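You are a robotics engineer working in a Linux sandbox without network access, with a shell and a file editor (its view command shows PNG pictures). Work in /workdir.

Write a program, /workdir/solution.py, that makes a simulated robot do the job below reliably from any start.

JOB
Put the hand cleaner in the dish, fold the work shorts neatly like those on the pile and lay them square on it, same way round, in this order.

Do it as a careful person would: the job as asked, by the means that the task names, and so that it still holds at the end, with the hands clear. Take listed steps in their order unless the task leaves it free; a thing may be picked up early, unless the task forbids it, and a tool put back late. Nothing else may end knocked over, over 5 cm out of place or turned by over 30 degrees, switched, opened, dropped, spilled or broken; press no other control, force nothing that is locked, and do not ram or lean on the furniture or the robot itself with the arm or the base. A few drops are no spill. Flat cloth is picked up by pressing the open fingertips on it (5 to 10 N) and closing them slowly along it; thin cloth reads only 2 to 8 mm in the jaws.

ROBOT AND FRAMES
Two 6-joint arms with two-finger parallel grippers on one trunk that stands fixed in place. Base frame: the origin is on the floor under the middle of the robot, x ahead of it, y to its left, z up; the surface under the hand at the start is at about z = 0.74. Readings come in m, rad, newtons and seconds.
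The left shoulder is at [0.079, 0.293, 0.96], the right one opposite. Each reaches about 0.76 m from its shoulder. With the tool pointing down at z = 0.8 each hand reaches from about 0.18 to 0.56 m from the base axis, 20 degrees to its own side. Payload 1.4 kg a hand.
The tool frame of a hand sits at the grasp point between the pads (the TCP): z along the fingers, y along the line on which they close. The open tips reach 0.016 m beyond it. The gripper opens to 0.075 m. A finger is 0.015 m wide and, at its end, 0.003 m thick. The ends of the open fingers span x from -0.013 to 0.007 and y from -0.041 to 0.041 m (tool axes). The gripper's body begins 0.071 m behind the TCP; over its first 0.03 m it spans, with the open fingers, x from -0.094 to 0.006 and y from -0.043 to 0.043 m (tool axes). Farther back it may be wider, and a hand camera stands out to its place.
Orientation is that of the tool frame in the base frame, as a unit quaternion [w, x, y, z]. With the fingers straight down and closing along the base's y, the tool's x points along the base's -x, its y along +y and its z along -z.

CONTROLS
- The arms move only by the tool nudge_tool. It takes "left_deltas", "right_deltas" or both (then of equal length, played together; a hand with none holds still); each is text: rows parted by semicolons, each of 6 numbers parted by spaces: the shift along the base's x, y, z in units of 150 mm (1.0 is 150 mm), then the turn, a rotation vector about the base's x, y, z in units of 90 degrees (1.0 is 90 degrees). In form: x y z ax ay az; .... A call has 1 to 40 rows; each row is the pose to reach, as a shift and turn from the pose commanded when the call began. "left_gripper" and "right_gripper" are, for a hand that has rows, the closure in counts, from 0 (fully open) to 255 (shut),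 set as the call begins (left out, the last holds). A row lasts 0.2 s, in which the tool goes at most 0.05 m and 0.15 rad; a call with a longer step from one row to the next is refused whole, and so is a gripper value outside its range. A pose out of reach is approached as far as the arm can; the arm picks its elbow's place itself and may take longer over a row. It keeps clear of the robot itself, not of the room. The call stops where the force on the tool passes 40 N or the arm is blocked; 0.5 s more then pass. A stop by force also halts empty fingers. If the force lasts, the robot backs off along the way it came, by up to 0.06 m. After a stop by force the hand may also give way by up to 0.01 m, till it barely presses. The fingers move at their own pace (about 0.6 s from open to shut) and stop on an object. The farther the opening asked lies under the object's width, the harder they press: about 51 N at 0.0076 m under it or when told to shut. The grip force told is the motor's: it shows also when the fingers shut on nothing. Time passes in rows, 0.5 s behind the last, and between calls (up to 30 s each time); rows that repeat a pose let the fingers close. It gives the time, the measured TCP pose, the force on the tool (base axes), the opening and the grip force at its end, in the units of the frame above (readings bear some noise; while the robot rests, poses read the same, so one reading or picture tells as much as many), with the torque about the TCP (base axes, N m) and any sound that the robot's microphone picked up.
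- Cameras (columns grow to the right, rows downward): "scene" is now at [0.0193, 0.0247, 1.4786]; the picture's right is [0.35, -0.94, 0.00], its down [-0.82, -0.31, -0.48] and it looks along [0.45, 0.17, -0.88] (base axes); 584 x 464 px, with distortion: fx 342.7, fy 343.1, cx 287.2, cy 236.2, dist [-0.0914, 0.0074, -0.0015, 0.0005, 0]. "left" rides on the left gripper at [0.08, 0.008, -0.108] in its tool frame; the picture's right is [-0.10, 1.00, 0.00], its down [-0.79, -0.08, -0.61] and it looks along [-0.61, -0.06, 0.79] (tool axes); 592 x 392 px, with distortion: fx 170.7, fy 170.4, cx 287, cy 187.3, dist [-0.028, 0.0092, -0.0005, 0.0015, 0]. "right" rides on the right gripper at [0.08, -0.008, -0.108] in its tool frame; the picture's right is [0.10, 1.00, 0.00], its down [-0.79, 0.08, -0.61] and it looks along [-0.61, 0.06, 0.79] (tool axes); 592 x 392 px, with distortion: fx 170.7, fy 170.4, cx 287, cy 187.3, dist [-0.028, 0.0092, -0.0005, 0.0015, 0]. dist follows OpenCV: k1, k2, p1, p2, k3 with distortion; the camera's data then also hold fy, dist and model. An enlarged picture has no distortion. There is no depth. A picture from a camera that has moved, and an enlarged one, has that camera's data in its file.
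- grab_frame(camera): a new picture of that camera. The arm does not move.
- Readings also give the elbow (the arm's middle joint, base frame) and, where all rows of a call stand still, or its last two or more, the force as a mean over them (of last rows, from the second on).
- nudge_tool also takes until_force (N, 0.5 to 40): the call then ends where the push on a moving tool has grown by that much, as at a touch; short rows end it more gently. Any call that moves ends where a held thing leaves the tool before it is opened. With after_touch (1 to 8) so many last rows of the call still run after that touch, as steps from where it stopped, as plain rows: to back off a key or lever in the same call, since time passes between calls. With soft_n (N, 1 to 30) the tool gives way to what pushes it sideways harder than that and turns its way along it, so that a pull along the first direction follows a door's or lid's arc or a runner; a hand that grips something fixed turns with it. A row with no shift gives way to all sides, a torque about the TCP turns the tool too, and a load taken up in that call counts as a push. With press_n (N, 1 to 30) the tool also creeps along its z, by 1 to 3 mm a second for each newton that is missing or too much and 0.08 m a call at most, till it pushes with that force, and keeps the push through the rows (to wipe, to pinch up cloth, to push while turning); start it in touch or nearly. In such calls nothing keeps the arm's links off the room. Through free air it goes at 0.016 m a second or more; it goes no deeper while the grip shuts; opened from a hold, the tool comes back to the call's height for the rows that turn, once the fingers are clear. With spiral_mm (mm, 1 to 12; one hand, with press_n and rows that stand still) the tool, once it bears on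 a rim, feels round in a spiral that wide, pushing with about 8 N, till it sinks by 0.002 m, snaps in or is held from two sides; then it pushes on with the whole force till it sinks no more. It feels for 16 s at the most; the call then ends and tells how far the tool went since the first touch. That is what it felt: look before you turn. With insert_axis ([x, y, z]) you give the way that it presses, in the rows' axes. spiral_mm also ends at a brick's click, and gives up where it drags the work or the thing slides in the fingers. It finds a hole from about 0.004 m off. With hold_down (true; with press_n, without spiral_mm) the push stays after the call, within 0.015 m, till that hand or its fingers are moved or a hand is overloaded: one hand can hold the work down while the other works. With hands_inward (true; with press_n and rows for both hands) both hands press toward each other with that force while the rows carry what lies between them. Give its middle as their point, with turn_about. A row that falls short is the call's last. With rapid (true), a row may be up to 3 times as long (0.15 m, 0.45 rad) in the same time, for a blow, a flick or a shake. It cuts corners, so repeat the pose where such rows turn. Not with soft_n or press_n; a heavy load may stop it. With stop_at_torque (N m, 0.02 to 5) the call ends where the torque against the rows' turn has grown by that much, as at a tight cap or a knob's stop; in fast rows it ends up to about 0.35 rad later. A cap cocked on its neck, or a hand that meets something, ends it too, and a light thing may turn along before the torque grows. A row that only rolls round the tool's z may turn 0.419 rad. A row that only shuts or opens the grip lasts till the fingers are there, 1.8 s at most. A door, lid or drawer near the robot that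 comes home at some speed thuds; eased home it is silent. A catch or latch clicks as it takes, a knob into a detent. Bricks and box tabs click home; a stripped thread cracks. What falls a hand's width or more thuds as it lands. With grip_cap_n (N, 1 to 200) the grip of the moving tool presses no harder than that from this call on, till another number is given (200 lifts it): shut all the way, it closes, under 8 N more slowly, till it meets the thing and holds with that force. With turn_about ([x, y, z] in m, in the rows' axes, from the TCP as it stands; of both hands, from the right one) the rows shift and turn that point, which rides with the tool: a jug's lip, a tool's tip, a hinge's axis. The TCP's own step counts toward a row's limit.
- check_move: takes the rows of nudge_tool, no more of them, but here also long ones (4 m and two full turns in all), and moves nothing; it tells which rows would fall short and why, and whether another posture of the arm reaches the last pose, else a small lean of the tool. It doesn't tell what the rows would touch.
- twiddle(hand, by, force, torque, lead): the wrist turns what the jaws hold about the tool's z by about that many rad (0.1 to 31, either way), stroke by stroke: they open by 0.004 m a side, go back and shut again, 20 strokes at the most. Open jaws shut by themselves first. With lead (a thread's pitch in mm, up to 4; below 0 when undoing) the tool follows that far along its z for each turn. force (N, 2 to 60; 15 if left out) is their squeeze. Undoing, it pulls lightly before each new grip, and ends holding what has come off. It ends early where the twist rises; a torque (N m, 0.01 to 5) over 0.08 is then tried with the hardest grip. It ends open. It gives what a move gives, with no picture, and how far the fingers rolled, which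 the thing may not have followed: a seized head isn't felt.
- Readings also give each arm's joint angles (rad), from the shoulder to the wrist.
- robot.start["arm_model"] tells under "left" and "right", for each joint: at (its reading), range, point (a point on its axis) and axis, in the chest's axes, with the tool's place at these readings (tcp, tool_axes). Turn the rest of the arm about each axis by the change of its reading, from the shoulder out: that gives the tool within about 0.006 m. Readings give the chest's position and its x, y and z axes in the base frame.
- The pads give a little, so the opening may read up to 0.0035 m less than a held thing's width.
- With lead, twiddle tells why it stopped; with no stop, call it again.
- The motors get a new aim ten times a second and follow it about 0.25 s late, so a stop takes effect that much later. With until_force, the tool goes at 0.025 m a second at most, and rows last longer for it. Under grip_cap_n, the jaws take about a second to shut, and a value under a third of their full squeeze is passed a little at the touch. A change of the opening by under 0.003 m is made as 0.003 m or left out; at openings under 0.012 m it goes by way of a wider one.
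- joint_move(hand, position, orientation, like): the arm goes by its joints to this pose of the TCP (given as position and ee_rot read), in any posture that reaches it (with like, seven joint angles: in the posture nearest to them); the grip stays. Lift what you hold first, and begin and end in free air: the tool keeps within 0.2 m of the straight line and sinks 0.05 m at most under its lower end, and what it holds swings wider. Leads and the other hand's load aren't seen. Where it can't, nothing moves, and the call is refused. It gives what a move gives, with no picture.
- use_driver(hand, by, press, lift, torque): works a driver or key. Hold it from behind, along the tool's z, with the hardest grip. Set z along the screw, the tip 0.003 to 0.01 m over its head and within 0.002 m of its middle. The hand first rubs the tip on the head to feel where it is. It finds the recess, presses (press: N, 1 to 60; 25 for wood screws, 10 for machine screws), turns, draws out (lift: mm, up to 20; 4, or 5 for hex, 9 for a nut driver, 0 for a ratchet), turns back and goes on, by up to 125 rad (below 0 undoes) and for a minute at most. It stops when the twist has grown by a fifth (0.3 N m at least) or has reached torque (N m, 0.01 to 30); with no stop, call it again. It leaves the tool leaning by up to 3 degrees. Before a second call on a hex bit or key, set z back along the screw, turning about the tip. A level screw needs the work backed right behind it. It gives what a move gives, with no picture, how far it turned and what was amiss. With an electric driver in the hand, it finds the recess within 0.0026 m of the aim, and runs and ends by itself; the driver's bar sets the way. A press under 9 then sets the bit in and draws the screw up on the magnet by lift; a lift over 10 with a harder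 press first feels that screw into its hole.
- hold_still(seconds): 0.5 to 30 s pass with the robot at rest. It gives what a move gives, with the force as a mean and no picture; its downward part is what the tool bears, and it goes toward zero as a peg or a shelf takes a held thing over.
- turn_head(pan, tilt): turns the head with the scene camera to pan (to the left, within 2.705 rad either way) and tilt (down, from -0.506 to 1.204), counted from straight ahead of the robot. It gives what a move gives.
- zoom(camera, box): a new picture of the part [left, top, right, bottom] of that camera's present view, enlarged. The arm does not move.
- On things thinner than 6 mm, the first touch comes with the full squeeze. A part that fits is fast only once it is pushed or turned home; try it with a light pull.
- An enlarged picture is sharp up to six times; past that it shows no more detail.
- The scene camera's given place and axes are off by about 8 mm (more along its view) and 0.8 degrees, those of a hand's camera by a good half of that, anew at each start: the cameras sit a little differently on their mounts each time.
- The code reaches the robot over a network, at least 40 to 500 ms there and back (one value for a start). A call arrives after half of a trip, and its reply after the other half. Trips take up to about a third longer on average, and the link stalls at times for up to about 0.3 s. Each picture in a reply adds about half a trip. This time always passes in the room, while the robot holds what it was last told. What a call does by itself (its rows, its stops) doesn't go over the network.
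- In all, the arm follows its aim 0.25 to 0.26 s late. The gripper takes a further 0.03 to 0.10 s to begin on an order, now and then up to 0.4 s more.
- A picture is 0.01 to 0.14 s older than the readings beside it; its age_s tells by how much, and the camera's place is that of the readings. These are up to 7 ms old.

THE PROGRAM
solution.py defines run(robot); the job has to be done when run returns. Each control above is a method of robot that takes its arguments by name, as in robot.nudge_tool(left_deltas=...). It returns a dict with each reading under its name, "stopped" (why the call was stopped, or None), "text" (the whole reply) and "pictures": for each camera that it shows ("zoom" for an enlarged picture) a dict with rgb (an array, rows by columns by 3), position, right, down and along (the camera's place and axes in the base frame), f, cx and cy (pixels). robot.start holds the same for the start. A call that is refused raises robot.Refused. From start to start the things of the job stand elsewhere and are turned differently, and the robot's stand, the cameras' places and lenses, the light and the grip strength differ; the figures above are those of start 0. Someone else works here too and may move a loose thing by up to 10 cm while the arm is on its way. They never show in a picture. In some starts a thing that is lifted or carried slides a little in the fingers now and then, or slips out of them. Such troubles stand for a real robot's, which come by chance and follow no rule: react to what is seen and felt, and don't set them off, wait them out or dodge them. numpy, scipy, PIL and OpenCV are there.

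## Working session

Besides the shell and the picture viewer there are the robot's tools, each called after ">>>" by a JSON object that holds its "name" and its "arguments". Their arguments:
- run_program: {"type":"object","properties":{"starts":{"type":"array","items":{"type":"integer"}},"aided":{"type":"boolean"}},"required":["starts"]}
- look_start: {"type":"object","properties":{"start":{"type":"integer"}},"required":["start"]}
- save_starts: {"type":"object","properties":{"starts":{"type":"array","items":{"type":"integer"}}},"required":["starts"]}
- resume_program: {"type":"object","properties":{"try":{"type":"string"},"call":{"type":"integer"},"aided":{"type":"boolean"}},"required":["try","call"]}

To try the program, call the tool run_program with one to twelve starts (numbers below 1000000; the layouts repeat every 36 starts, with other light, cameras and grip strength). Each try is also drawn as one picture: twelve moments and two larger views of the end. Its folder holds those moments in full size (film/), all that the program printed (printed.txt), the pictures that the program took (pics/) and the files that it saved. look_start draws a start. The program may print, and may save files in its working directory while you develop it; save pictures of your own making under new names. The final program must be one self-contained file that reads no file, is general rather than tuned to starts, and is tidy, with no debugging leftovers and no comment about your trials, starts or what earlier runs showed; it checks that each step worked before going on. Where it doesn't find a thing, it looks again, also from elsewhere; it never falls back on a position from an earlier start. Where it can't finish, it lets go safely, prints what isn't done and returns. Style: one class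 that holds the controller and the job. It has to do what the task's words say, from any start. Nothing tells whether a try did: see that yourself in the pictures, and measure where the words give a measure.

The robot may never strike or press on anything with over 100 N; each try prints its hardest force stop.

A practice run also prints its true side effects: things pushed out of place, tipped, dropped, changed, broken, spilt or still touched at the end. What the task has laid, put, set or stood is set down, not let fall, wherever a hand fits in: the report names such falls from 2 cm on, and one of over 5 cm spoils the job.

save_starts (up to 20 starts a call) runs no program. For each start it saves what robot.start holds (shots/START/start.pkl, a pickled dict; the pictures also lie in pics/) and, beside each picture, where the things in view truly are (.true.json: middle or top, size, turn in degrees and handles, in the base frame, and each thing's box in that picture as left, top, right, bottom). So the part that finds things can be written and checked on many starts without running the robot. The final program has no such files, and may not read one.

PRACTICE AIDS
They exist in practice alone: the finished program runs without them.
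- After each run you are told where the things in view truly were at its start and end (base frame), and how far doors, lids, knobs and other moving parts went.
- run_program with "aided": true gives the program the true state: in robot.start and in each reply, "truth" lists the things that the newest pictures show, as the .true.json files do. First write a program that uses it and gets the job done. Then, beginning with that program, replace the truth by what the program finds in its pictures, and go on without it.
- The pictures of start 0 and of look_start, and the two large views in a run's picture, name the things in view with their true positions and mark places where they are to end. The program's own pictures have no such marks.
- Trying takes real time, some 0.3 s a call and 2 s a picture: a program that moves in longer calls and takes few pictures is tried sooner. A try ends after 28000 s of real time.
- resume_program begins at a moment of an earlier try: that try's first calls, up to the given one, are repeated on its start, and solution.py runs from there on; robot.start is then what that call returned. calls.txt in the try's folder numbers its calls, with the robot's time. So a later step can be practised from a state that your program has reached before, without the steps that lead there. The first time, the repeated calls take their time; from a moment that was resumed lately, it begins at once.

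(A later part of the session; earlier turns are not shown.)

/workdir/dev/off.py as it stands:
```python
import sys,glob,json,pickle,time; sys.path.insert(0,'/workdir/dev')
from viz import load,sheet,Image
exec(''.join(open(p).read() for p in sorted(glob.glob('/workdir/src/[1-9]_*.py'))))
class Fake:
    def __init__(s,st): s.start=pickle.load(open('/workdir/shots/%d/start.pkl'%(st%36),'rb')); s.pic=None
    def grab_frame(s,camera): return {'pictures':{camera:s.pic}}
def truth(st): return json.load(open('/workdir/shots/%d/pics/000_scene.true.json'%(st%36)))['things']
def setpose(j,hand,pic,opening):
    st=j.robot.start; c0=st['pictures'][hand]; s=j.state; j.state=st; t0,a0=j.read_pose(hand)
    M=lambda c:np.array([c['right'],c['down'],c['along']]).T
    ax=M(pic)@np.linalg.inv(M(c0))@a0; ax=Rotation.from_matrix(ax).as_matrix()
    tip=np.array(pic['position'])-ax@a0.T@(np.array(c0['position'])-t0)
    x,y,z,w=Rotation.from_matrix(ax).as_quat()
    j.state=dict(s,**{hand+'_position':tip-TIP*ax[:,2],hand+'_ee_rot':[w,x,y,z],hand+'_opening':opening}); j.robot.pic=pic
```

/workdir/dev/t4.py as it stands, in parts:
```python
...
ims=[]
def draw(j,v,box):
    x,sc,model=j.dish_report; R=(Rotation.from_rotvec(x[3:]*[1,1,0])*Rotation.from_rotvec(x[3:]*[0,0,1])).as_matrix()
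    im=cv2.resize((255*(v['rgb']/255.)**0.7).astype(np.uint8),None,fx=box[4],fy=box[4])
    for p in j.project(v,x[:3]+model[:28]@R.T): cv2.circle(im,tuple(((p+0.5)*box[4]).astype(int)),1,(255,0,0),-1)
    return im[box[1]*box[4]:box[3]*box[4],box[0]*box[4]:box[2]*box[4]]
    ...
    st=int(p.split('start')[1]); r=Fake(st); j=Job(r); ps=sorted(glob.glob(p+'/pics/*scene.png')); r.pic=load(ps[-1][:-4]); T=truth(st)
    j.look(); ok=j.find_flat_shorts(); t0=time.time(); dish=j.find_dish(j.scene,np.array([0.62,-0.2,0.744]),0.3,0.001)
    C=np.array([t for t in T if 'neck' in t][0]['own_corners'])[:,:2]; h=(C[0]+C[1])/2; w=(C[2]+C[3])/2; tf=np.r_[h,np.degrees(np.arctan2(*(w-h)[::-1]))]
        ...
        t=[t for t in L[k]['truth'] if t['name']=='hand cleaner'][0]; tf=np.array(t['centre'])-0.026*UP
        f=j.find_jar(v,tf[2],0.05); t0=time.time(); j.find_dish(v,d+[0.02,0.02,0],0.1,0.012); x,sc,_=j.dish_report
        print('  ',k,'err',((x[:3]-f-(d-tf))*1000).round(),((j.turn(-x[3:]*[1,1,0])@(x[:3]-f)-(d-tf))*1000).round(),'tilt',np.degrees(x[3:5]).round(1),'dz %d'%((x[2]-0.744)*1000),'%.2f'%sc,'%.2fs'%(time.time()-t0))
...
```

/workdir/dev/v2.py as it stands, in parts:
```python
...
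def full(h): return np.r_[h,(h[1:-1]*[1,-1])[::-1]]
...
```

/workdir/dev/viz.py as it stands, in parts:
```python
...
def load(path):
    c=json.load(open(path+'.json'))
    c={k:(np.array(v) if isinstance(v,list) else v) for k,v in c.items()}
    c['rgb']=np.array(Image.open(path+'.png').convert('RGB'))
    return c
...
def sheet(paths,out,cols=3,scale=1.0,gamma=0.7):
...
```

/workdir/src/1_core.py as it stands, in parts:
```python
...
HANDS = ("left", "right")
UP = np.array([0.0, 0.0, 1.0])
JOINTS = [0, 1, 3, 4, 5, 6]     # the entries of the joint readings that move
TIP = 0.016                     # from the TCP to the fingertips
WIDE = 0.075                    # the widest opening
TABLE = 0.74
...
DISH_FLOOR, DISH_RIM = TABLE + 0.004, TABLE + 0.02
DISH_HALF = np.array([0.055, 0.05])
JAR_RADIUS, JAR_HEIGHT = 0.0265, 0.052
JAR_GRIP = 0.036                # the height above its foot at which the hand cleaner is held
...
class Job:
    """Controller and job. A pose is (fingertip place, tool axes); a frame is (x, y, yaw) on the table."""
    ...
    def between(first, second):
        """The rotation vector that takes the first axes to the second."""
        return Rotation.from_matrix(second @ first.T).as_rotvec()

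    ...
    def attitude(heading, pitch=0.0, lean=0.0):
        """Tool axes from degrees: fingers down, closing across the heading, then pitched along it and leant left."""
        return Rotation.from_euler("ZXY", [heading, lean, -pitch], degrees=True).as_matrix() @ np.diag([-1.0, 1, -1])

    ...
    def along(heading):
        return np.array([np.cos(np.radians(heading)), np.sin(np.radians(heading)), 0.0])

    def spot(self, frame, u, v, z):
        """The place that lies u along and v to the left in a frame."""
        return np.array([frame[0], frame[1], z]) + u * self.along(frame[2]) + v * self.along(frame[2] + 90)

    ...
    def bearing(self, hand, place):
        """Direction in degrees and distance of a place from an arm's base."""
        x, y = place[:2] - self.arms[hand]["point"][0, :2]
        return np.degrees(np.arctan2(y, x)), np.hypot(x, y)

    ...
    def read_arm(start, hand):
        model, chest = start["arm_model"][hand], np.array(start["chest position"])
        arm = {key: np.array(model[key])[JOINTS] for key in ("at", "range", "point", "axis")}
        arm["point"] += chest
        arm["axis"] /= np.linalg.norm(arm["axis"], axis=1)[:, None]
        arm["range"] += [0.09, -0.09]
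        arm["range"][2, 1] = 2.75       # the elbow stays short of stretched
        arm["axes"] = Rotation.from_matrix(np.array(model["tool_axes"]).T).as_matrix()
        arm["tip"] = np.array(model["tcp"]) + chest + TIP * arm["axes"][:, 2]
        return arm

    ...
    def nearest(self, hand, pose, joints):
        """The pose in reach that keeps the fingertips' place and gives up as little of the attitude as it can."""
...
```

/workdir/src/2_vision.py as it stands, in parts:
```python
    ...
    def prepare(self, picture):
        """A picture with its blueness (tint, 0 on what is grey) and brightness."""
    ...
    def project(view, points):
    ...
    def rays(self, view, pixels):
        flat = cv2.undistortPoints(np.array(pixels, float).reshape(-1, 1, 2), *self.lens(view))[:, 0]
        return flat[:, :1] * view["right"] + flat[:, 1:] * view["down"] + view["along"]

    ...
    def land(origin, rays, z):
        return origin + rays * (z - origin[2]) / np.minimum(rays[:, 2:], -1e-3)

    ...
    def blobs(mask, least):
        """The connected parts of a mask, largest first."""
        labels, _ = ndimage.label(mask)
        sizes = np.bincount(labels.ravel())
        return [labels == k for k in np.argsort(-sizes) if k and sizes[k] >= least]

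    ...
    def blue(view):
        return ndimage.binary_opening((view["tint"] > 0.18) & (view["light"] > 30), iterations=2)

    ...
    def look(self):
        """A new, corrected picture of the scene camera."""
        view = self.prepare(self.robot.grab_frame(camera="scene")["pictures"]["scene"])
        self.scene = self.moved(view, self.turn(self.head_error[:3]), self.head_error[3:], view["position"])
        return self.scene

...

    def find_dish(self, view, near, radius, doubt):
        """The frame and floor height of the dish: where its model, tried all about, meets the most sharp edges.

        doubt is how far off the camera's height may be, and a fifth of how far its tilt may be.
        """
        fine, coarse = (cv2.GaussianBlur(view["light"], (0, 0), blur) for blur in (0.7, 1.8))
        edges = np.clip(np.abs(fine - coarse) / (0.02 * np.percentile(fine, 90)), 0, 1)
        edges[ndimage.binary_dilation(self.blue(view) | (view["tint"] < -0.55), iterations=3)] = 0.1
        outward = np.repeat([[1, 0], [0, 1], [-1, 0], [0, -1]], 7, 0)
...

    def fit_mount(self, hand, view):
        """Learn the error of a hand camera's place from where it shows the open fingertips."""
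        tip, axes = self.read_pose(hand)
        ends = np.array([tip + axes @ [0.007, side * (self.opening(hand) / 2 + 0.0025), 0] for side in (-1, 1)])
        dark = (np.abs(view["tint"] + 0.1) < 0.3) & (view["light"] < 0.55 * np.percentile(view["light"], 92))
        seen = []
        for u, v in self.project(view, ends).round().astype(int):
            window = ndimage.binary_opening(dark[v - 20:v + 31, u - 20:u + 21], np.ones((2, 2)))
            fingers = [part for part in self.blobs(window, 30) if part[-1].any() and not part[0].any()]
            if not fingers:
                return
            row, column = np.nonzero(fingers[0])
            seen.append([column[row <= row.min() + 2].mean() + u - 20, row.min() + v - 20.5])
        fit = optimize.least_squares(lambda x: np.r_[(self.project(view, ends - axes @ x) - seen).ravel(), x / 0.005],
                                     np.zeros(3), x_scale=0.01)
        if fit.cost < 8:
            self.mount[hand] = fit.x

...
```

```bash
cd /workdir; python - <<'E'
s=open('src/2_vision.py').read()
a=s.index('    def find_dish(self, view'); b=s.index('    def fit_mount(')
s=s[:a]+'''    def overhang(self, view, points, pixels):
        """By how many pixels these points reach beyond a blob, all the way round it."""
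        return (self.project(view, points) @ RING[:, :2].T).max(0) - (pixels @ RING[:, :2].T).max(0)

    def find_dish(self, view, slack):
        """The middle of the dish's floor, from a blob of sharp grey edges; its height may seem off by slack."""
        fine, coarse = (cv2.GaussianBlur(view["light"], (0, 0), blur) for blur in (0.7, 1.8))
        sharp = np.abs(fine - coarse) > 0.016 * np.percentile(fine, 90)
        jar = ndimage.binary_dilation(ndimage.binary_fill_holes(self.orange(view)), iterations=4)
        sharp &= ~jar & ~ndimage.binary_dilation(self.blue(view), iterations=4)
        groups, _ = ndimage.label(ndimage.binary_closing(ndimage.binary_opening(sharp, np.ones((2, 2))), iterations=2))
        rim = 0.012 * RING + np.sign(RING + 0.01) * [0.043, 0.038, 0]
        model = np.r_[rim + (TABLE - DISH_FLOOR) * UP, rim + (DISH_RIM - DISH_FLOOR) * UP]
        found = []
        for group in np.nonzero(np.bincount(groups.ravel())[1:] > 120)[0] + 1:
            pixels = np.argwhere(groups == group)[:, ::-1]
            points = self.land(view["position"], self.rays(view, pixels), TABLE + 0.01)
            middle, size, yaw = cv2.minAreaRect(points.astype(np.float32))
            if not 0.07 < min(size) <= max(size) < 0.2:
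                continue

            def misses(x):
                over = self.overhang(view, x[:3] + model @ self.turn(x[3:]).T, pixels) + 1.8
                return np.r_[np.arcsinh(over), (x[2:5] - [DISH_FLOOR, 0, 0]) / slack / [0.5, 2, 2]]

            for turn in np.radians([yaw, yaw + 90]):
                fit = optimize.least_squares(misses, [*middle, DISH_FLOOR, 0, 0, turn], x_scale=[0.01] * 3 + [0.1] * 3)
                found.append((fit.cost, *fit.x[:3]))
                if fit.cost == min(found)[0]: self.dish_report = fit.x, fit.cost, model
        return np.array(min(found)[1:]) if found and min(found)[0] < 15 else None

    @staticmethod
    def orange(view):
        return ndimage.binary_opening(view["tint"] < -0.55)

    def find_jar(self, view, z, slack):
        """The foot of the hand cleaner, from its orange outline; its height is z, give or take slack."""
        parts = [part for part in self.blobs(self.orange(view), 60)[:4] if np.percentile(view["tint"][part], 25) < -1]
        if not parts:
            return None
        pixels = np.argwhere(parts[0])[:, ::-1]
        model = np.r_[JAR_RADIUS * RING, (JAR_RADIUS + 0.001) * RING + JAR_HEIGHT * UP]
        ray = self.rays(view, pixels.mean(0))[0]
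        guess = view["position"] + ray * view["f"] * 0.055 / np.sqrt(len(pixels)) - JAR_HEIGHT / 2 * UP
        return optimize.least_squares(
            lambda foot: np.r_[np.arcsinh(self.overhang(view, foot + model, pixels) - 0.3), 3 * (foot[2] - z) / slack],
            guess, x_scale=0.01).x

'''+s[b:]
open('src/2_vision.py','w').write(s)
s=open('src/1_core.py').read()
s=s.replace("DISH_HALF = np.array([0.055, 0.05])\n","").replace('''UP = np.array([0.0, 0.0, 1.0])
''','''UP = np.array([0.0, 0.0, 1.0])
RING = np.array([[np.cos(angle), np.sin(angle), 0] for angle in np.radians(np.arange(0, 360, 15))])
''')
open('src/1_core.py','w').write(s)
s=open('dev/t4.py').read()
s=s.replace("j.find_dish(j.scene,np.array([0.62,-0.2,0.744]),0.3,0.001)","j.find_dish(j.scene,0.002)").replace("j.find_dish(v,d+[0.02,0.02,0],0.1,0.012); x,sc,_=j.dish_report","j.dish_report=None; j.find_dish(v,0.02)\n        if j.dish_report is None: print('  ',k,'none'); ims.append(v['rgb'][:200,130:450]); continue\n        x,sc,_=j.dish_report; R=j.turn(x[3:]); tl=np.cross(UP,R[:,2]); x=np.r_[x[:3],tl]")
s=s.replace("R=(Rotation.from_rotvec(x[3:]*[1,1,0])*Rotation.from_rotvec(x[3:]*[0,0,1])).as_matrix()","R=j.turn(x[3:])").replace("model[:28]","model")
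open('dev/t4.py','w').write(s)
E
cd dev; python t4.py sh
```

```text
Traceback (most recent call last):
  File "/workdir/dev/t4.py", line 11, in <module>
    j.look(); ok=j.find_flat_shorts(); t0=time.time(); dish=j.find_dish(j.scene,0.002)
                                                            ~~~~~~~~~~~^^^^^^^^^^^^^^^
  File "<string>", line 395, in find_dish
cv2.error: OpenCV(4.12.0) /io/opencv/modules/imgproc/src/convhull.cpp:143: error: (-215:Assertion failed) total >= 0 && (depth == CV_32F || depth == CV_32S) in function 'convexHull'
```

```bash
cd /workdir; sed -i 's/cv2.minAreaRect(points.astype(np.float32))/cv2.minAreaRect(points[:, :2].astype(np.float32))/' src/2_vision.py; cd dev; python t4.py sh
```

```text
0 [ 2. -6.] 12.84 0.09s | 13 [ 3. -3.] 7.69 0.08s | 15 [ 1. -5.] 8.66 0.07s | 17 [ 2. -3.] 9.66 0.10s | 20 [ 4. -4.] 8.50 0.10s | 25 [-2. -2.] 8.13 0.08s | 28 [ 3. -4.] 9.12 0.13s | 31 [ 2. -4.] 14.65 0.08s | 34 [ 2. -4.] 7.24 0.16s | 35 None 15.16 0.08s | 5 [ 1. -4.] 8.73 0.11s | 7 [ 2. -4.] 14.94 0.10s | 1 None 35.85 0.27s | 28 [-4.  0.] 14.23 0.11s | 31 None 26.79 0.07s | 35 None 45.65 0.08s | 5 [ 5. -5.] 6.23 0.11s | 7 None 23.31 0.18s | 
 35
   5 none
   6 none
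   7 err [ 75.  80. -44.] [ 72.  84. -45.] tilt [-2.1 -2.4] dz -46 51.79 0.11s
   8 none

 31
   5 none
   6 err [  9.  22. -21.] [  8.  17. -24.] tilt [ 2.7 -0.5] dz -31 74.38 0.08s
   7 none
   8 none

 1
   5 none
   6 none
   7 none
   8 none

 7
   5 none
   6 err [-10.   2.   5.] [3. 5. 5.] tilt [-2.8 10.2] dz -12 31.77 0.20s
   7 none
   8 none

 5
   5 none
   6 err [-0.  4. 10.] [ 4.  4. 10.] tilt [-0.3  4.7] dz 8 59.41 0.10s
   7 none
   8 none

 28
   5 none
   6 none
   7 none
   8 none
```

```bash
cd /workdir/dev; cat > t6.py <<'E'
from off import *
ims=[]
def f(j,view):
        fine, coarse = (cv2.GaussianBlur(view["light"], (0, 0), blur) for blur in (0.7, 1.8))
        sharp = np.abs(fine - coarse) > 0.016 * np.percentile(fine, 90)
        jar = ndimage.binary_dilation(ndimage.binary_fill_holes(j.orange(view)), iterations=4)
        sharp &= ~jar & ~ndimage.binary_dilation(j.blue(view), iterations=4)
        groups, _ = ndimage.label(ndimage.binary_closing(ndimage.binary_opening(sharp, np.ones((2, 2))), iterations=2))
        col=np.random.default_rng(1).integers(60,255,(groups.max()+1,3)); col[0]=0
        return col[groups].astype(np.uint8)
for st in (35,31,7,28):
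    L=pickle.load(open('/workdir/runs/026_start%d/log.pkl'%st,'rb')); j=Job(Fake(st))
    for k in (6,7): ims.append(f(j,j.prepare(L[k]['pictures']['right']))[:190,130:450])
    for k in (0,-1):
        v=j.prepare(L[k]['pictures']['scene']); d=[t for t in L[0]['truth'] if t['name']=='dish'][0]; u,w=j.project(v,np.array(d.get('top',d.get('centre')))).astype(int)
        ims.append(cv2.resize(f(j,v)[w-32:w+31,u-53:u+53],None,fx=3,fy=3,interpolation=0))
sheet(ims,'/workdir/pics/a.png',4,1.0,1.0)
E
python t6.py
```

```text
(no output)
```

View /workdir/pics/a.png

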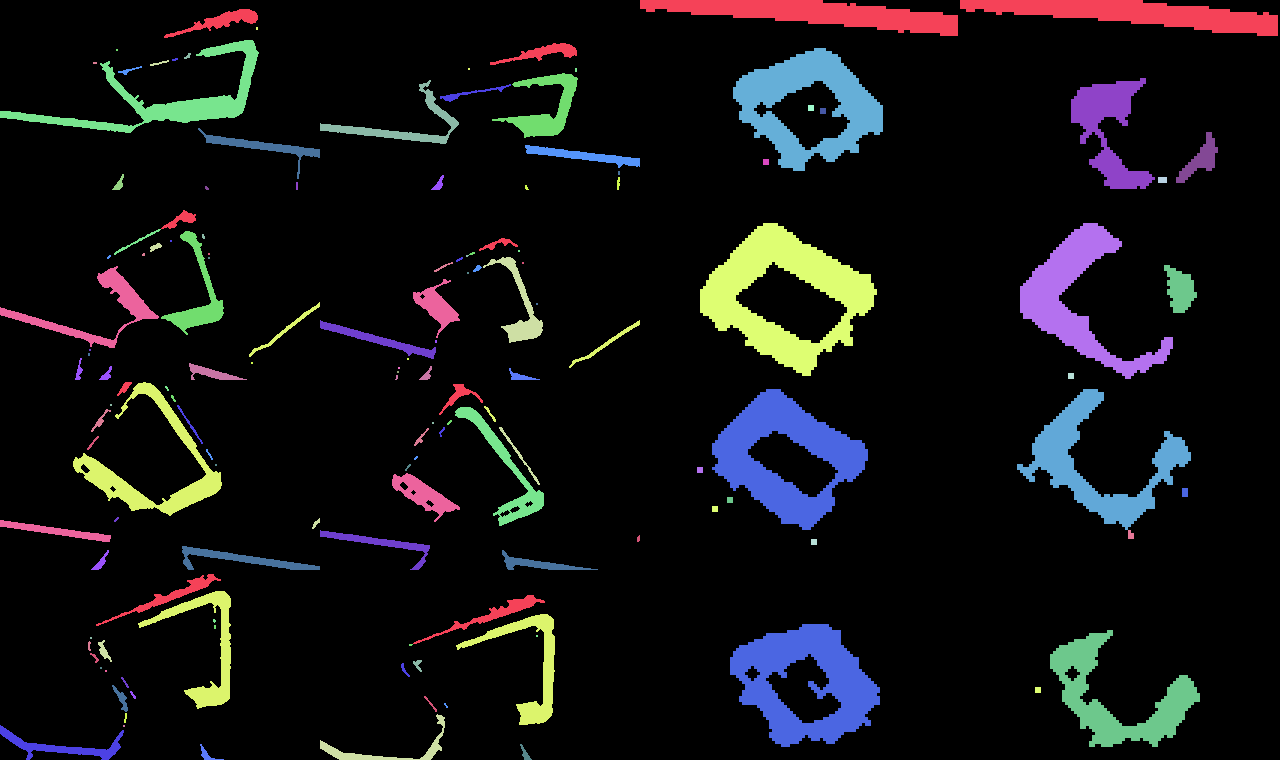

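```bash
cd /workdir; python - <<'E'
s=open('src/2_vision.py').read()
a=s.index('    def overhang('); b=s.index('    @staticmethod\n    def orange(')
s=s[:a]+'''    def line_image(self, view):
        """The sharp edges of grey things, each as the cosine and sine of twice its direction; shadows drop out."""
        down, right = np.gradient(view["light"] / np.percentile(view["light"], 90))
        steep = np.hypot(down, right)
        sharp = np.clip((steep - ndimage.grey_opening(steep, 5)) / SH, 0, 1)
        sharp[ndimage.binary_dilation(self.blue(view) | self.orange(view), iterations=3)] = 0
        twice = 2 * np.arctan2(right, -down)
        return np.dstack([sharp * np.cos(twice), sharp * np.sin(twice)]).astype(np.float32)

    def find_dish(self, view, near, radius, doubt):
        """The middle of the dish's floor: where its model, tried all about a place, lies best on the edges seen.

        The camera's height may be off by doubt, and its tilt by five times as many radians.
        """
        outward = np.array([[1, 0], [0, 1], [-1, 0], [0, -1]])
        square = outward[:, None] + np.linspace(-0.8, 0.8, 7)[:, None] * outward[:, None, ::-1]
        model = np.array([np.dstack([square * (DISH_HALF - inset), np.full((4, 7), z - DISH_FLOOR)])
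                          for inset, z in LINES])

        def scores(x, lines):
            axes = (Rotation.from_rotvec(x[:, 3:] * [1, 1, 0]) * Rotation.from_rotvec(x[:, 3:] * [0, 0, 1])).as_matrix()
            pixels = self.project(view, x[:, None, :3] + model.reshape(-1, 3) @ axes.transpose(0, 2, 1))
            seen = cv2.remap(lines, pixels.astype(np.float32), None, cv2.INTER_LINEAR).reshape(-1, 3, 4, 7, 2).mean(3)
            way = (pixels[:, 6::7] - pixels[:, ::7]).reshape(-1, 3, 4, 2)
            twice = 2 * np.arctan2(way[..., 1], way[..., 0])
            rim, foot, floor = np.moveaxis(seen[..., 0] * np.cos(twice) + seen[..., 1] * np.sin(twice), 1, 0)
            facing = ((view["position"] - x[:, :3])[:, None] @ axes[..., :2] @ outward.T)[:, 0] > 0.05
            sides = np.sqrt(np.maximum(rim + np.where(facing, foot, floor), 0) / 2 + 0.01)
            return sides.mean(1) - 0.005 * (((x[:, 2:5] - [DISH_FLOOR, 0, 0]) / doubt / [1, 5, 5]) ** 2).sum(1)

        random, lines = np.random.default_rng(0), self.line_image(view)
        x = np.r_[near[:2], DISH_FLOOR, 0, 0, 0] + random.uniform(-1, 1, (30000, 6)) * [
            radius, radius, doubt, 5 * doubt, 5 * doubt, np.pi]
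        pixel = np.linalg.norm(near - view["position"]) / view["f"]
        for step in np.geomspace(0.007, 0.0007, 14):
            x = x[np.argsort(-scores(x, cv2.GaussianBlur(lines, (0, 0), 0.5 + 0.6 * step / pixel)))[:200]]
            noise = step * np.array([1, 1, 50 * doubt, 400 * doubt, 400 * doubt, 20])
            x = np.r_[x, np.repeat(x, 12, 0) + noise * random.normal(size=(2400, 6))]
        self.dish_report = x[0], scores(x[:1], lines)[0], model
        return x[0, :3] if scores(x[:1], lines)[0] > 0.45 else None

'''+s[b:]
s=s.replace('''        return optimize.least_squares(
            lambda foot: np.r_[np.arcsinh(self.overhang(view, foot + model, pixels) - 0.3), 3 * (foot[2] - z) / slack],
            guess, x_scale=0.01).x
''','''        extents = (pixels @ RING[:, :2].T).max(0) + 0.3
        return optimize.least_squares(
            lambda foot: np.r_[np.arcsinh((self.project(view, foot + model) @ RING[:, :2].T).max(0) - extents),
                               3 * (foot[2] - z) / slack], guess, x_scale=0.01).x
''')
open('src/2_vision.py','w').write(s)
s=open('src/1_core.py').read()
s=s.replace("JAR_RADIUS, JAR_H","DISH_HALF = np.array([0.055, 0.05])\nSH=0.02; LINES=((0.001, DISH_RIM), (0.001, TABLE), (0.007, DISH_FLOOR + 0.002))\nJAR_RADIUS, JAR_H")
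open('src/1_core.py','w').write(s)
s=open('dev/t4.py').read()
s=s.replace("j.find_dish(j.scene,0.002)","j.find_dish(j.scene,np.array([0.62,-0.2,0.744]),0.3,0.001)").replace("j.find_dish(v,0.02)","j.find_dish(v,d+[0.02,0.02,0],0.1,0.012)").replace("R=j.turn(x[3:]); tl=np.cross(UP,R[:,2]); x=np.r_[x[:3],tl]","")
s=s.replace("R=j.turn(x[3:])","R=(Rotation.from_rotvec(x[3:]*[1,1,0])*Rotation.from_rotvec(x[3:]*[0,0,1])).as_matrix()").replace("model@R","model[0].reshape(-1,3)@R")
open('dev/t4.py','w').write(s)
E
cd dev; python t4.py sh
```

```text
0 [ 2. -3.] 0.93 0.66s | 13 [ 1. -4.] 0.87 0.48s | 15 [ 1. -5.] 0.91 0.53s | 17 [ 2. -2.] 0.89 0.65s | 20 [ 3. -3.] 0.90 0.49s | 25 [-3. -2.] 0.91 0.55s | 28 [ 2. -4.] 0.88 0.66s | 31 [ 1. -3.] 0.91 0.54s | 34 [ 2. -3.] 0.94 0.50s | 35 [ 1. -5.] 0.91 0.65s | 5 [ 1. -3.] 0.95 0.50s | 7 [-1. -4.] 0.91 0.54s | 1 [ 3. -4.] 0.69 0.68s | 28 [ 2. -6.] 0.75 0.49s | 31 [ 2. -4.] 0.74 0.52s | 35 [-28. -18.] 0.68 0.67s | 5 [ 1. -3.] 0.83 0.48s | 7 [ 1. -5.] 0.78 0.52s | 
 35
   5 err [ 45. 131.   6.] [ 51. 132.  39.] tilt [-1.1 12.9] dz 3 0.72 0.61s
   6 err [-3. -6. -2.] [-4. -4. -1.] tilt [-2.3 -0.5] dz -3 0.86 0.47s
   7 err [-2. -5. -0.] [-3. -2.  0.] tilt [-3.2 -0.6] dz -3 0.73 0.48s
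   8 err [ 87. 141.  -5.] [ 92. 141.  25.] tilt [-1.4 12.2] dz -7 0.74 0.49s

 31
   5 err [-12.  -1.  -3.] [-6. -2.  2.] tilt [1.1 5.2] dz -13 0.61 0.54s
   6 err [-3.  2. -9.] [ -3.  -4. -10.] tilt [ 3.2 -0. ] dz -19 0.85 0.51s
   7 err [-7.  2. -4.] [-3. -0. -3.] tilt [1.5 3.2] dz -15 0.75 0.61s
   8 err [-5.  1. -4.] [-3. -0. -3.] tilt [2.  2.4] dz -13 0.71 0.53s

 1
   5 err [114. -87.   8.] [116. -86.  39.] tilt [-2.  10.2] dz 18 0.74 0.71s
   6 err [102. -90.   9.] [102. -90.  31.] tilt [-1.3  9. ] dz 26 0.74 0.53s
   7 err [ 92. -92.   5.] [ 91. -92.  30.] tilt [-2.  11.5] dz 2 0.74 0.53s
   8 err [126. -88.  -0.] [127. -88.  25.] tilt [-1.8  9.7] dz 3 0.77 0.56s

 7
   5 err [-9.  1. -6.] [-6. -2. -4.] tilt [1.9 3. ] dz -22 0.65 0.72s
   6 err [-14.   1.  -1.] [-7. -2. -1.] tilt [2.  4.7] dz -17 0.86 0.56s
   7 err [-9. -0. -1.] [-5. -2. -1.] tilt [1.9 3.8] dz -16 0.83 0.56s
   8 err [-8.  0. -1.] [-6. -2. -1.] tilt [2.  2.2] dz -17 0.80 0.75s

 5
   5 err [-7. -2.  6.] [-8. -1.  5.] tilt [-1.  -0.7] dz 3 0.61 0.53s
   6 err [-6.  1.  6.] [-4.  5.  6.] tilt [-3.9  1.3] dz 4 0.76 0.60s
   7 err [-5.  1.  3.] [-4. -1.  3.] tilt [2.1 1.2] dz 1 0.75 0.53s
   8 err [-5. -0.  3.] [-5. -1.  3.] tilt [2.2 0.9] dz 1 0.73 0.61s

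 28
   5 err [-2. -4.  0.] [-2. -5. -1.] tilt [ 1.5 -1.3] dz -2 0.62 0.50s
   6 err [-0.  0. -2.] [ 0. -0. -2.] tilt [0.4 0.3] dz -4 0.80 0.51s
   7 err [ 0. -0.  0.] [ 0. -1.  0.] tilt [1.1 0.2] dz -1 0.74 0.75s
   8 err [-0.  0. -0.] [-0.  0. -0.] tilt [ 0.6 -0.1] dz -2 0.72 0.52s
```

```bash
cd /workdir; python - <<'E'
s=open('src/2_vision.py').read()
s=s.replace('''            return sides.mean(1) - 0.005 * (((x[:, 2:5] - [DISH_FLOOR, 0, 0]) / doubt / [1, 5, 5]) ** 2).sum(1)
''','''            edge_on = np.maximum(np.cos(twice[:, 0] - np.roll(twice[:, 0], 1, 1)).mean(1) - 0.4, 0)
            unlikely = (((x[:, 2:5] - [DISH_FLOOR, 0, 0]) / doubt / [1, 5, 5]) ** 2).sum(1)
            return sides.mean(1) - edge_on - 0.01 * unlikely
''').replace("/ SH, 0, 1)","/ 0.02, 0, 1)").replace("for inset, z in LINES])","for inset, z in ((0.001, DISH_RIM), (0.001, TABLE), (0.007, DISH_FLOOR + 0.002))])").replace("[0] > 0.45 else None","[0] > 0.6 else None")
open('src/2_vision.py','w').write(s)
s=open('src/1_core.py').read()
s=s.replace("SH=0.02; LINES=((0.001, DISH_RIM), (0.001, TABLE), (0.007, DISH_FLOOR + 0.002))\n","")
open('src/1_core.py','w').write(s)
E
cd dev; python t4.py h; cat > t7.py <<'E'
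from off import *
# false-positive level: search away from the dish
for p in sorted(glob.glob('/workdir/runs/017*'))[:8]:
    st=int(p.split('start')[1]); r=Fake(st); j=Job(r); r.pic=load(sorted(glob.glob(p+'/pics/*scene.png'))[-1][:-4]); j.look()
    d=j.find_dish(j.scene,np.array([0.62,-0.2,0.744]),0.3,0.001); u,w=j.project(j.scene,d).astype(int)
    j.scene['light'][w-25:w+25,u-30:u+30]=cv2.GaussianBlur(j.scene['light'],(0,0),12)[w-25:w+25,u-30:u+30]
    j.find_dish(j.scene,np.array([0.62,-0.2,0.744]),0.3,0.001); print(st,j.dish_report[0][:2].round(2),'%.2f'%j.dish_report[1],end=' | ')
E
python t7.py
```

```text
 35
   5 err [-5. -5. -1.] [-5. -3.  0.] tilt [-2.  -0.2] dz -3 0.69 0.71s
   6 err [-3. -6. -2.] [-4. -3. -1.] tilt [-2.1 -0.5] dz -3 0.86 0.51s
   7 err [-2. -5. -0.] [-3. -2.  0.] tilt [-3.2 -0.8] dz -2 0.71 0.50s
   8 err [-4. -4. -2.] [-4. -3. -0.] tilt [-1.7  0.8] dz -3 0.66 0.47s

 31
   5 err [-12.  -1.  -3.] [-6. -2.  2.] tilt [1.2 5.1] dz -13 0.59 0.65s
   6 err [-3.  2. -8.] [-4. -3. -9.] tilt [ 2.5 -0.6] dz -18 0.83 0.48s
   7 err [-7.  2. -3.] [-3. -0. -3.] tilt [1.9 3.2] dz -14 0.74 0.52s
   8 err [-5.  2. -4.] [-2.  0. -3.] tilt [1.9 2.5] dz -14 0.71 0.50s

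 1
   5 err [151. -90.  -8.] [150. -89. -14.] tilt [-1.5 -1.1] dz 2 0.58 0.71s
   6 err [130. -96.  -5.] [129. -95. -13.] tilt [-1.9 -2.1] dz 13 0.54 0.55s
   7 err [105. -95.  10.] [105. -95.  20.] tilt [0.7 3.7] dz 7 0.62 0.48s
   8 err [ 92. -97.  14.] [ 92. -97.  18.] tilt [1.  1.5] dz 17 0.62 0.55s

 7
   5 err [-9.  1. -7.] [-6. -1. -4.] tilt [1.8 2.6] dz -23 0.63 0.68s
   6 err [-14.   1.  -0.] [-8. -1. -1.] tilt [1.6 4.3] dz -17 0.83 0.49s
   7 err [-9. -0. -0.] [-6. -2. -0.] tilt [1.4 3.2] dz -15 0.82 0.49s
   8 err [-8.  0. -2.] [-6. -1. -2.] tilt [1.7 2.4] dz -18 0.79 0.49s

 5
   5 err [-8. -1.  5.] [-8. -0.  6.] tilt [-1.1  0.5] dz 3 0.60 0.68s
   6 err [-3.  3.  0.] [-2.  3.  0.] tilt [0.1 1.1] dz 0 0.75 0.49s
   7 err [-5.  1.  3.] [-4. -1.  3.] tilt [2.4 1. ] dz 1 0.74 0.51s
   8 err [-5. -0.  3.] [-5. -1.  2.] tilt [1.8 1.1] dz 1 0.73 0.54s

 28
   5 err [-3. -4.  1.] [-3. -5.  0.] tilt [ 1.9 -0.8] dz -1 0.62 0.73s
   6 err [ 0.  0. -2.] [ 0.  0. -2.] tilt [ 0.2 -0.2] dz -4 0.79 0.51s
   7 err [ 0. -0. -1.] [ 1. -0. -1.] tilt [0.2 0.7] dz -2 0.74 0.53s
   8 err [ 0.  0. -1.] [ 0.  0. -1.] tilt [-0.2 -0.3] dz -2 0.71 0.52s
0 [ 0.92 -0.46] 0.46 | 13 [ 0.86 -0.07] 0.49 | 15 [ 0.87 -0.18] 0.48 | 17 [ 0.93 -0.28] 0.46 | 20 [ 0.85 -0.1 ] 0.48 | 25 [ 0.85 -0.53] 0.46 | 28 [ 0.89 -0.2 ] 0.48 | 31 [ 0.85 -0.04] 0.54 | 
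```

```bash
cd /workdir/dev; python - <<'E'
from off import *
j=Job(Fake(35)); arm=j.arms['right']; print(arm['point'].round(3), arm['range'].round(2), arm['tip'])
q0=np.array(j.state['right_joint angles'])[JOINTS]
for z in (0.765,0.82):
  for pitch in (25,35,45,52,58,65,72):
    o=[]
    for d in (0.58,0.62,0.66,0.68,0.70,0.72,0.74):
        p=np.r_[arm['point'][0,:2],z]+d*j.along(10); pose,q=j.nearest('right',(p,j.attitude(10,pitch)),q0); pose,q=j.nearest('right',(p,j.attitude(10,pitch)),q)
        o.append('%.2f%s'%(q[2],'' if q[2]<2.74 else '*'))
    print(z,pitch,o)
E
grep -n "out of reach" -B3 ../runs/026_start1/printed.txt | head; cat ../runs/026_start1/printed.txt | head -3
```

```text
[[ 0.06  -0.3    0.919]
 [ 0.077 -0.289  0.96 ]
 [ 0.151 -0.24   1.209]
 [ 0.361 -0.102  1.221]
 [ 0.394 -0.08   1.147]
 [ 0.361 -0.102  1.112]] [[-2.49  2.93]
 [-1.45  1.97]
 [ 0.12  2.75]
 [-1.45  1.45]
 [ 0.12  3.02]
 [-1.97  1.97]] [ 0.31684697 -0.1008737   0.96520059]
0.765 25 ['0.82', '0.24', '0.19', '0.32', '0.29', '0.30', '0.31']
0.765 35 ['1.26', '0.87', '0.24', '0.16', '0.13', '0.20', '0.31']
0.765 45 ['1.54', '1.26', '0.88', '0.55', '0.24', '0.31', '0.17']
0.765 52 ['1.70', '1.45', '1.14', '0.94', '0.66', '0.24', '0.17']
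0.765 58 ['1.80', '1.57', '1.29', '1.13', '0.92', '0.63', '0.24']
0.765 65 ['1.89', '1.67', '1.42', '1.27', '1.11', '0.90', '0.59']
0.765 72 ['1.95', '1.74', '1.50', '1.37', '1.22', '1.04', '0.81']
0.82 25 ['0.68', '0.24', '0.30', '0.27', '0.27', '0.29', '0.30']
0.82 35 ['1.19', '0.77', '0.24', '0.30', '0.29', '0.28', '0.29']
0.82 45 ['1.51', '1.22', '0.81', '0.38', '0.24', '0.14', '0.27']
0.82 52 ['1.68', '1.42', '1.11', '0.90', '0.60', '0.24', '0.32']
0.82 58 ['1.80', '1.56', '1.29', '1.12', '0.91', '0.62', '0.24']
0.82 65 ['1.91', '1.69', '1.44', '1.29', '1.13', '0.92', '0.63']
0.82 72 ['1.99', '1.78', '1.54', '1.41', '1.26', '1.09', '0.88']
10-off [0.0318 0.0092 0.0111] {'name': 'hand cleaner', 'centre': [0.356, -0.24, 0.812], 'size': [0.055, 0.055, 0.052], 'yaw': -91.0, 'tilt': 1, 'foot_top_z': [0.785, 0.839]}
11-h45    t22 r uv[ 433 -433] z822 ax[ 0.73  0.22 -0.64] F[-12  -3  -1] op50.4 g52
12-   believed [ 0.674 -0.116  0.791] true [ 0.655 -0.134  0.78 ] 3
13:   ! right hand out of reach, approached as far as the arm can: row 5 (row 5: the arm is stretched; short by 0.005 m and 0.0 rad)
14:   ! right hand out of reach, approached as far as the arm can: row 1 (row 1: the arm is stretched; short by 0.007 m and 0.017 rad)
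True
[ 0.36499935 -0.23969152  0.77199984] [0.359, -0.243, 0.798]
jar60  t9 r uv[  67 -517] z882 ax[ 0.72 -0.2  -0.67] F[ 1 -1  3] op75.0 g0
```

```bash
cd /workdir; python - <<'E'
s=open('src/1_core.py').read()
s=s.replace('''arm["range"][2, 1] = 2.75       # the elbow stays short of stretched''','''arm["range"][2] = 0.7, 2.75     # the elbow stays short of stretched and of folded''')
open('src/1_core.py','w').write(s)
s=open('src/2_vision.py').read()
s=s.replace("[0] > 0.6 else None","[0] > 0.63 else None").replace("return x[0, :3] if scores","return x[0] if scores")
open('src/2_vision.py','w').write(s)
E
cd dev; cat > k3.py <<'E'
from off import *
def ok(j,h,p,hd,pi,le=0):
    q=np.array(j.state[h+'_joint angles'])[JOINTS]; A=j.attitude(hd,pi,le)
    pose,q=j.nearest(h,(p,A),q); pose,q=j.nearest(h,(p,A),q)
    return np.degrees(np.linalg.norm(j.between(pose[1],A)))
for st in range(36):
    j=Job(Fake(st)); T=truth(st)
    C=np.array([t for t in T if 'neck' in t][0]['own_corners'])[:,:2]; h=(C[0]+C[1])/2; w=(C[2]+C[3])/2; tf=np.r_[h,np.degrees(np.arctan2(*(w-h)[::-1]))]
    pl=[t for t in T if t['name'].startswith('folded')]; pl=max(pl,key=lambda t:t['centre'][2]); f=np.r_[pl['centre'][:2],pl['yaw']+90]; pf=np.r_[j.spot(f,-0.139,0.158,0)[:2],f[2]]
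    R=j.spot(tf,0.21,-0.255,0.744); E=j.spot(pf,0.035,-0.245,0.785); E[0]=max(E[0],0.21)
    def best(p,yaw,c):
        for cost,hd,pi in sorted((abs(d)*1.5+abs(pi),yaw+c+d,pi) for d in (0,-10,10,-20,20,-30,30) for pi in (0,-10,10,-20,20,-30,30)):
            if ok(j,'right',p,hd,pi)<1.5: return '%4d/%3d'%(hd-yaw,pi)
        return '    none'
    print('%2d pick b%3.0f d%.2f'%(st,*j.bearing('right',R)),best(R,tf[2],-90),best(R,tf[2],90),'| lay b%3.0f d%.2f'%j.bearing('right',E),best(E,pf[2],-90),best(E,pf[2],90),'| left pick b%3.0f d%.2f'%j.bearing('left',j.spot(tf,0.21,-0.045,0)))
E
python k3.py
```

```text
 0 pick b 42 d0.58  -80/-30   90/ 30 | lay b-19 d0.27  -90/  0   90/  0 | left pick b -1 d0.42
 1 pick b 40 d0.51  -80/  0   90/ 10 | lay b-21 d0.21  -90/  0   90/  0 | left pick b -9 d0.39
 2 pick b 36 d0.48  -80/  0   90/  0 | lay b-32 d0.25  -90/  0   90/-10 | left pick b-16 d0.40
 3 pick b 36 d0.48  -80/  0   90/  0 | lay b-17 d0.23  -90/  0   90/  0 | left pick b-16 d0.40
 4 pick b 42 d0.59     none   80/ 30 | lay b -9 d0.27  -90/  0   90/  0 | left pick b  1 d0.43
 5 pick b 36 d0.50  -90/  0   90/  0 | lay b-34 d0.18  -90/  0   90/  0 | left pick b-14 d0.39
 6 pick b 36 d0.48  -80/  0   90/  0 | lay b-28 d0.22  -90/  0   90/  0 | left pick b-16 d0.40
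 7 pick b 34 d0.41  -90/-10   90/  0 | lay b-39 d0.20  -90/  0   90/  0 | left pick b-25 d0.37
 8 pick b 36 d0.48  -80/  0   90/  0 | lay b-19 d0.22  -90/  0   90/  0 | left pick b-16 d0.40
 9 pick b 40 d0.51  -80/  0   90/ 10 | lay b-15 d0.22  -90/  0   90/  0 | left pick b -9 d0.39
10 pick b 41 d0.59     none   80/ 30 | lay b-11 d0.27  -90/  0   90/  0 | left pick b -1 d0.43
11 pick b 33 d0.52  -90/-10   90/ 10 | lay b-13 d0.28  -90/  0   90/  0 | left pick b-14 d0.45
12 pick b 42 d0.57  -80/-20   90/ 30 | lay b-12 d0.23  -90/  0   90/  0 | left pick b -1 d0.41
13 pick b 47 d0.53  -70/  0   90/ 20 | lay b-23 d0.17  -90/  0   90/  0 | left pick b -1 d0.34
14 pick b 36 d0.48  -80/  0   90/  0 | lay b-18 d0.22  -90/  0   90/  0 | left pick b-16 d0.40
15 pick b 34 d0.41  -90/-10   90/  0 | lay b-47 d0.23  -90/  0   80/-10 | left pick b-25 d0.37
16 pick b 37 d0.55  -80/-10   90/ 30 | lay b-15 d0.26  -90/  0   90/  0 | left pick b -8 d0.44
17 pick b 25 d0.43  -90/  0   90/  0 | lay b-41 d0.28  -90/  0   80/  0 | left pick b-28 d0.44
18 pick b 36 d0.48  -80/  0   90/  0 | lay b-17 d0.22  -90/  0   90/  0 | left pick b-16 d0.40
19 pick b 36 d0.48  -80/  0   90/  0 | lay b-16 d0.23  -90/  0   90/  0 | left pick b-16 d0.40
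20 pick b 40 d0.44  -80/  0   90/  0 | lay b-38 d0.19  -90/  0   80/  0 | left pick b-18 d0.35
21 pick b 34 d0.41  -90/-10   90/  0 | lay b-37 d0.20  -90/  0   80/  0 | left pick b-25 d0.37
22 pick b 43 d0.50  -80/  0   90/  0 | lay b-31 d0.18  -90/  0   90/  0 | left pick b -9 d0.35
23 pick b 31 d0.46  -90/  0   90/  0 | lay b-36 d0.26  -90/  0   90/-10 | left pick b-22 d0.41
24 pick b 33 d0.53  -90/-10   90/ 10 | lay b-16 d0.28  -90/  0   90/  0 | left pick b-14 d0.45
25 pick b 28 d0.50  -90/  0   90/  0 | lay b-25 d0.28  -90/  0   90/  0 | left pick b-20 d0.46
26 pick b 31 d0.46  -90/  0   90/  0 | lay b-28 d0.24  -90/  0   90/  0 | left pick b-22 d0.41
27 pick b 36 d0.48  -80/  0   90/  0 | lay b-20 d0.23  -90/  0   90/  0 | left pick b-16 d0.40
28 pick b 25 d0.43  -90/  0   90/  0 | lay b-42 d0.28  -90/  0   80/  0 | left pick b-28 d0.43
29 pick b 34 d0.41  -90/-10   90/  0 | lay b-41 d0.22  -90/  0   80/-10 | left pick b-25 d0.37
30 pick b 40 d0.44  -80/  0   90/  0 | lay b-21 d0.19  -90/  0   90/  0 | left pick b-18 d0.35
31 pick b 47 d0.53  -70/  0   90/ 10 | lay b-20 d0.17  -90/  0   90/  0 | left pick b -1 d0.34
32 pick b 44 d0.48  -80/-10   90/  0 | lay b-23 d0.16  -90/  0   90/ 10 | left pick b-10 d0.34
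33 pick b 41 d0.52  -80/  0   90/ 10 | lay b-23 d0.23  -90/  0   90/  0 | left pick b -8 d0.38
34 pick b 42 d0.53  -80/  0   90/ 20 | lay b-26 d0.18  -90/  0   90/  0 | left pick b -6 d0.37
35 pick b 33 d0.52  -90/-10   90/ 10 | lay b-19 d0.28  -90/  0   90/  0 | left pick b-14 d0.45
```

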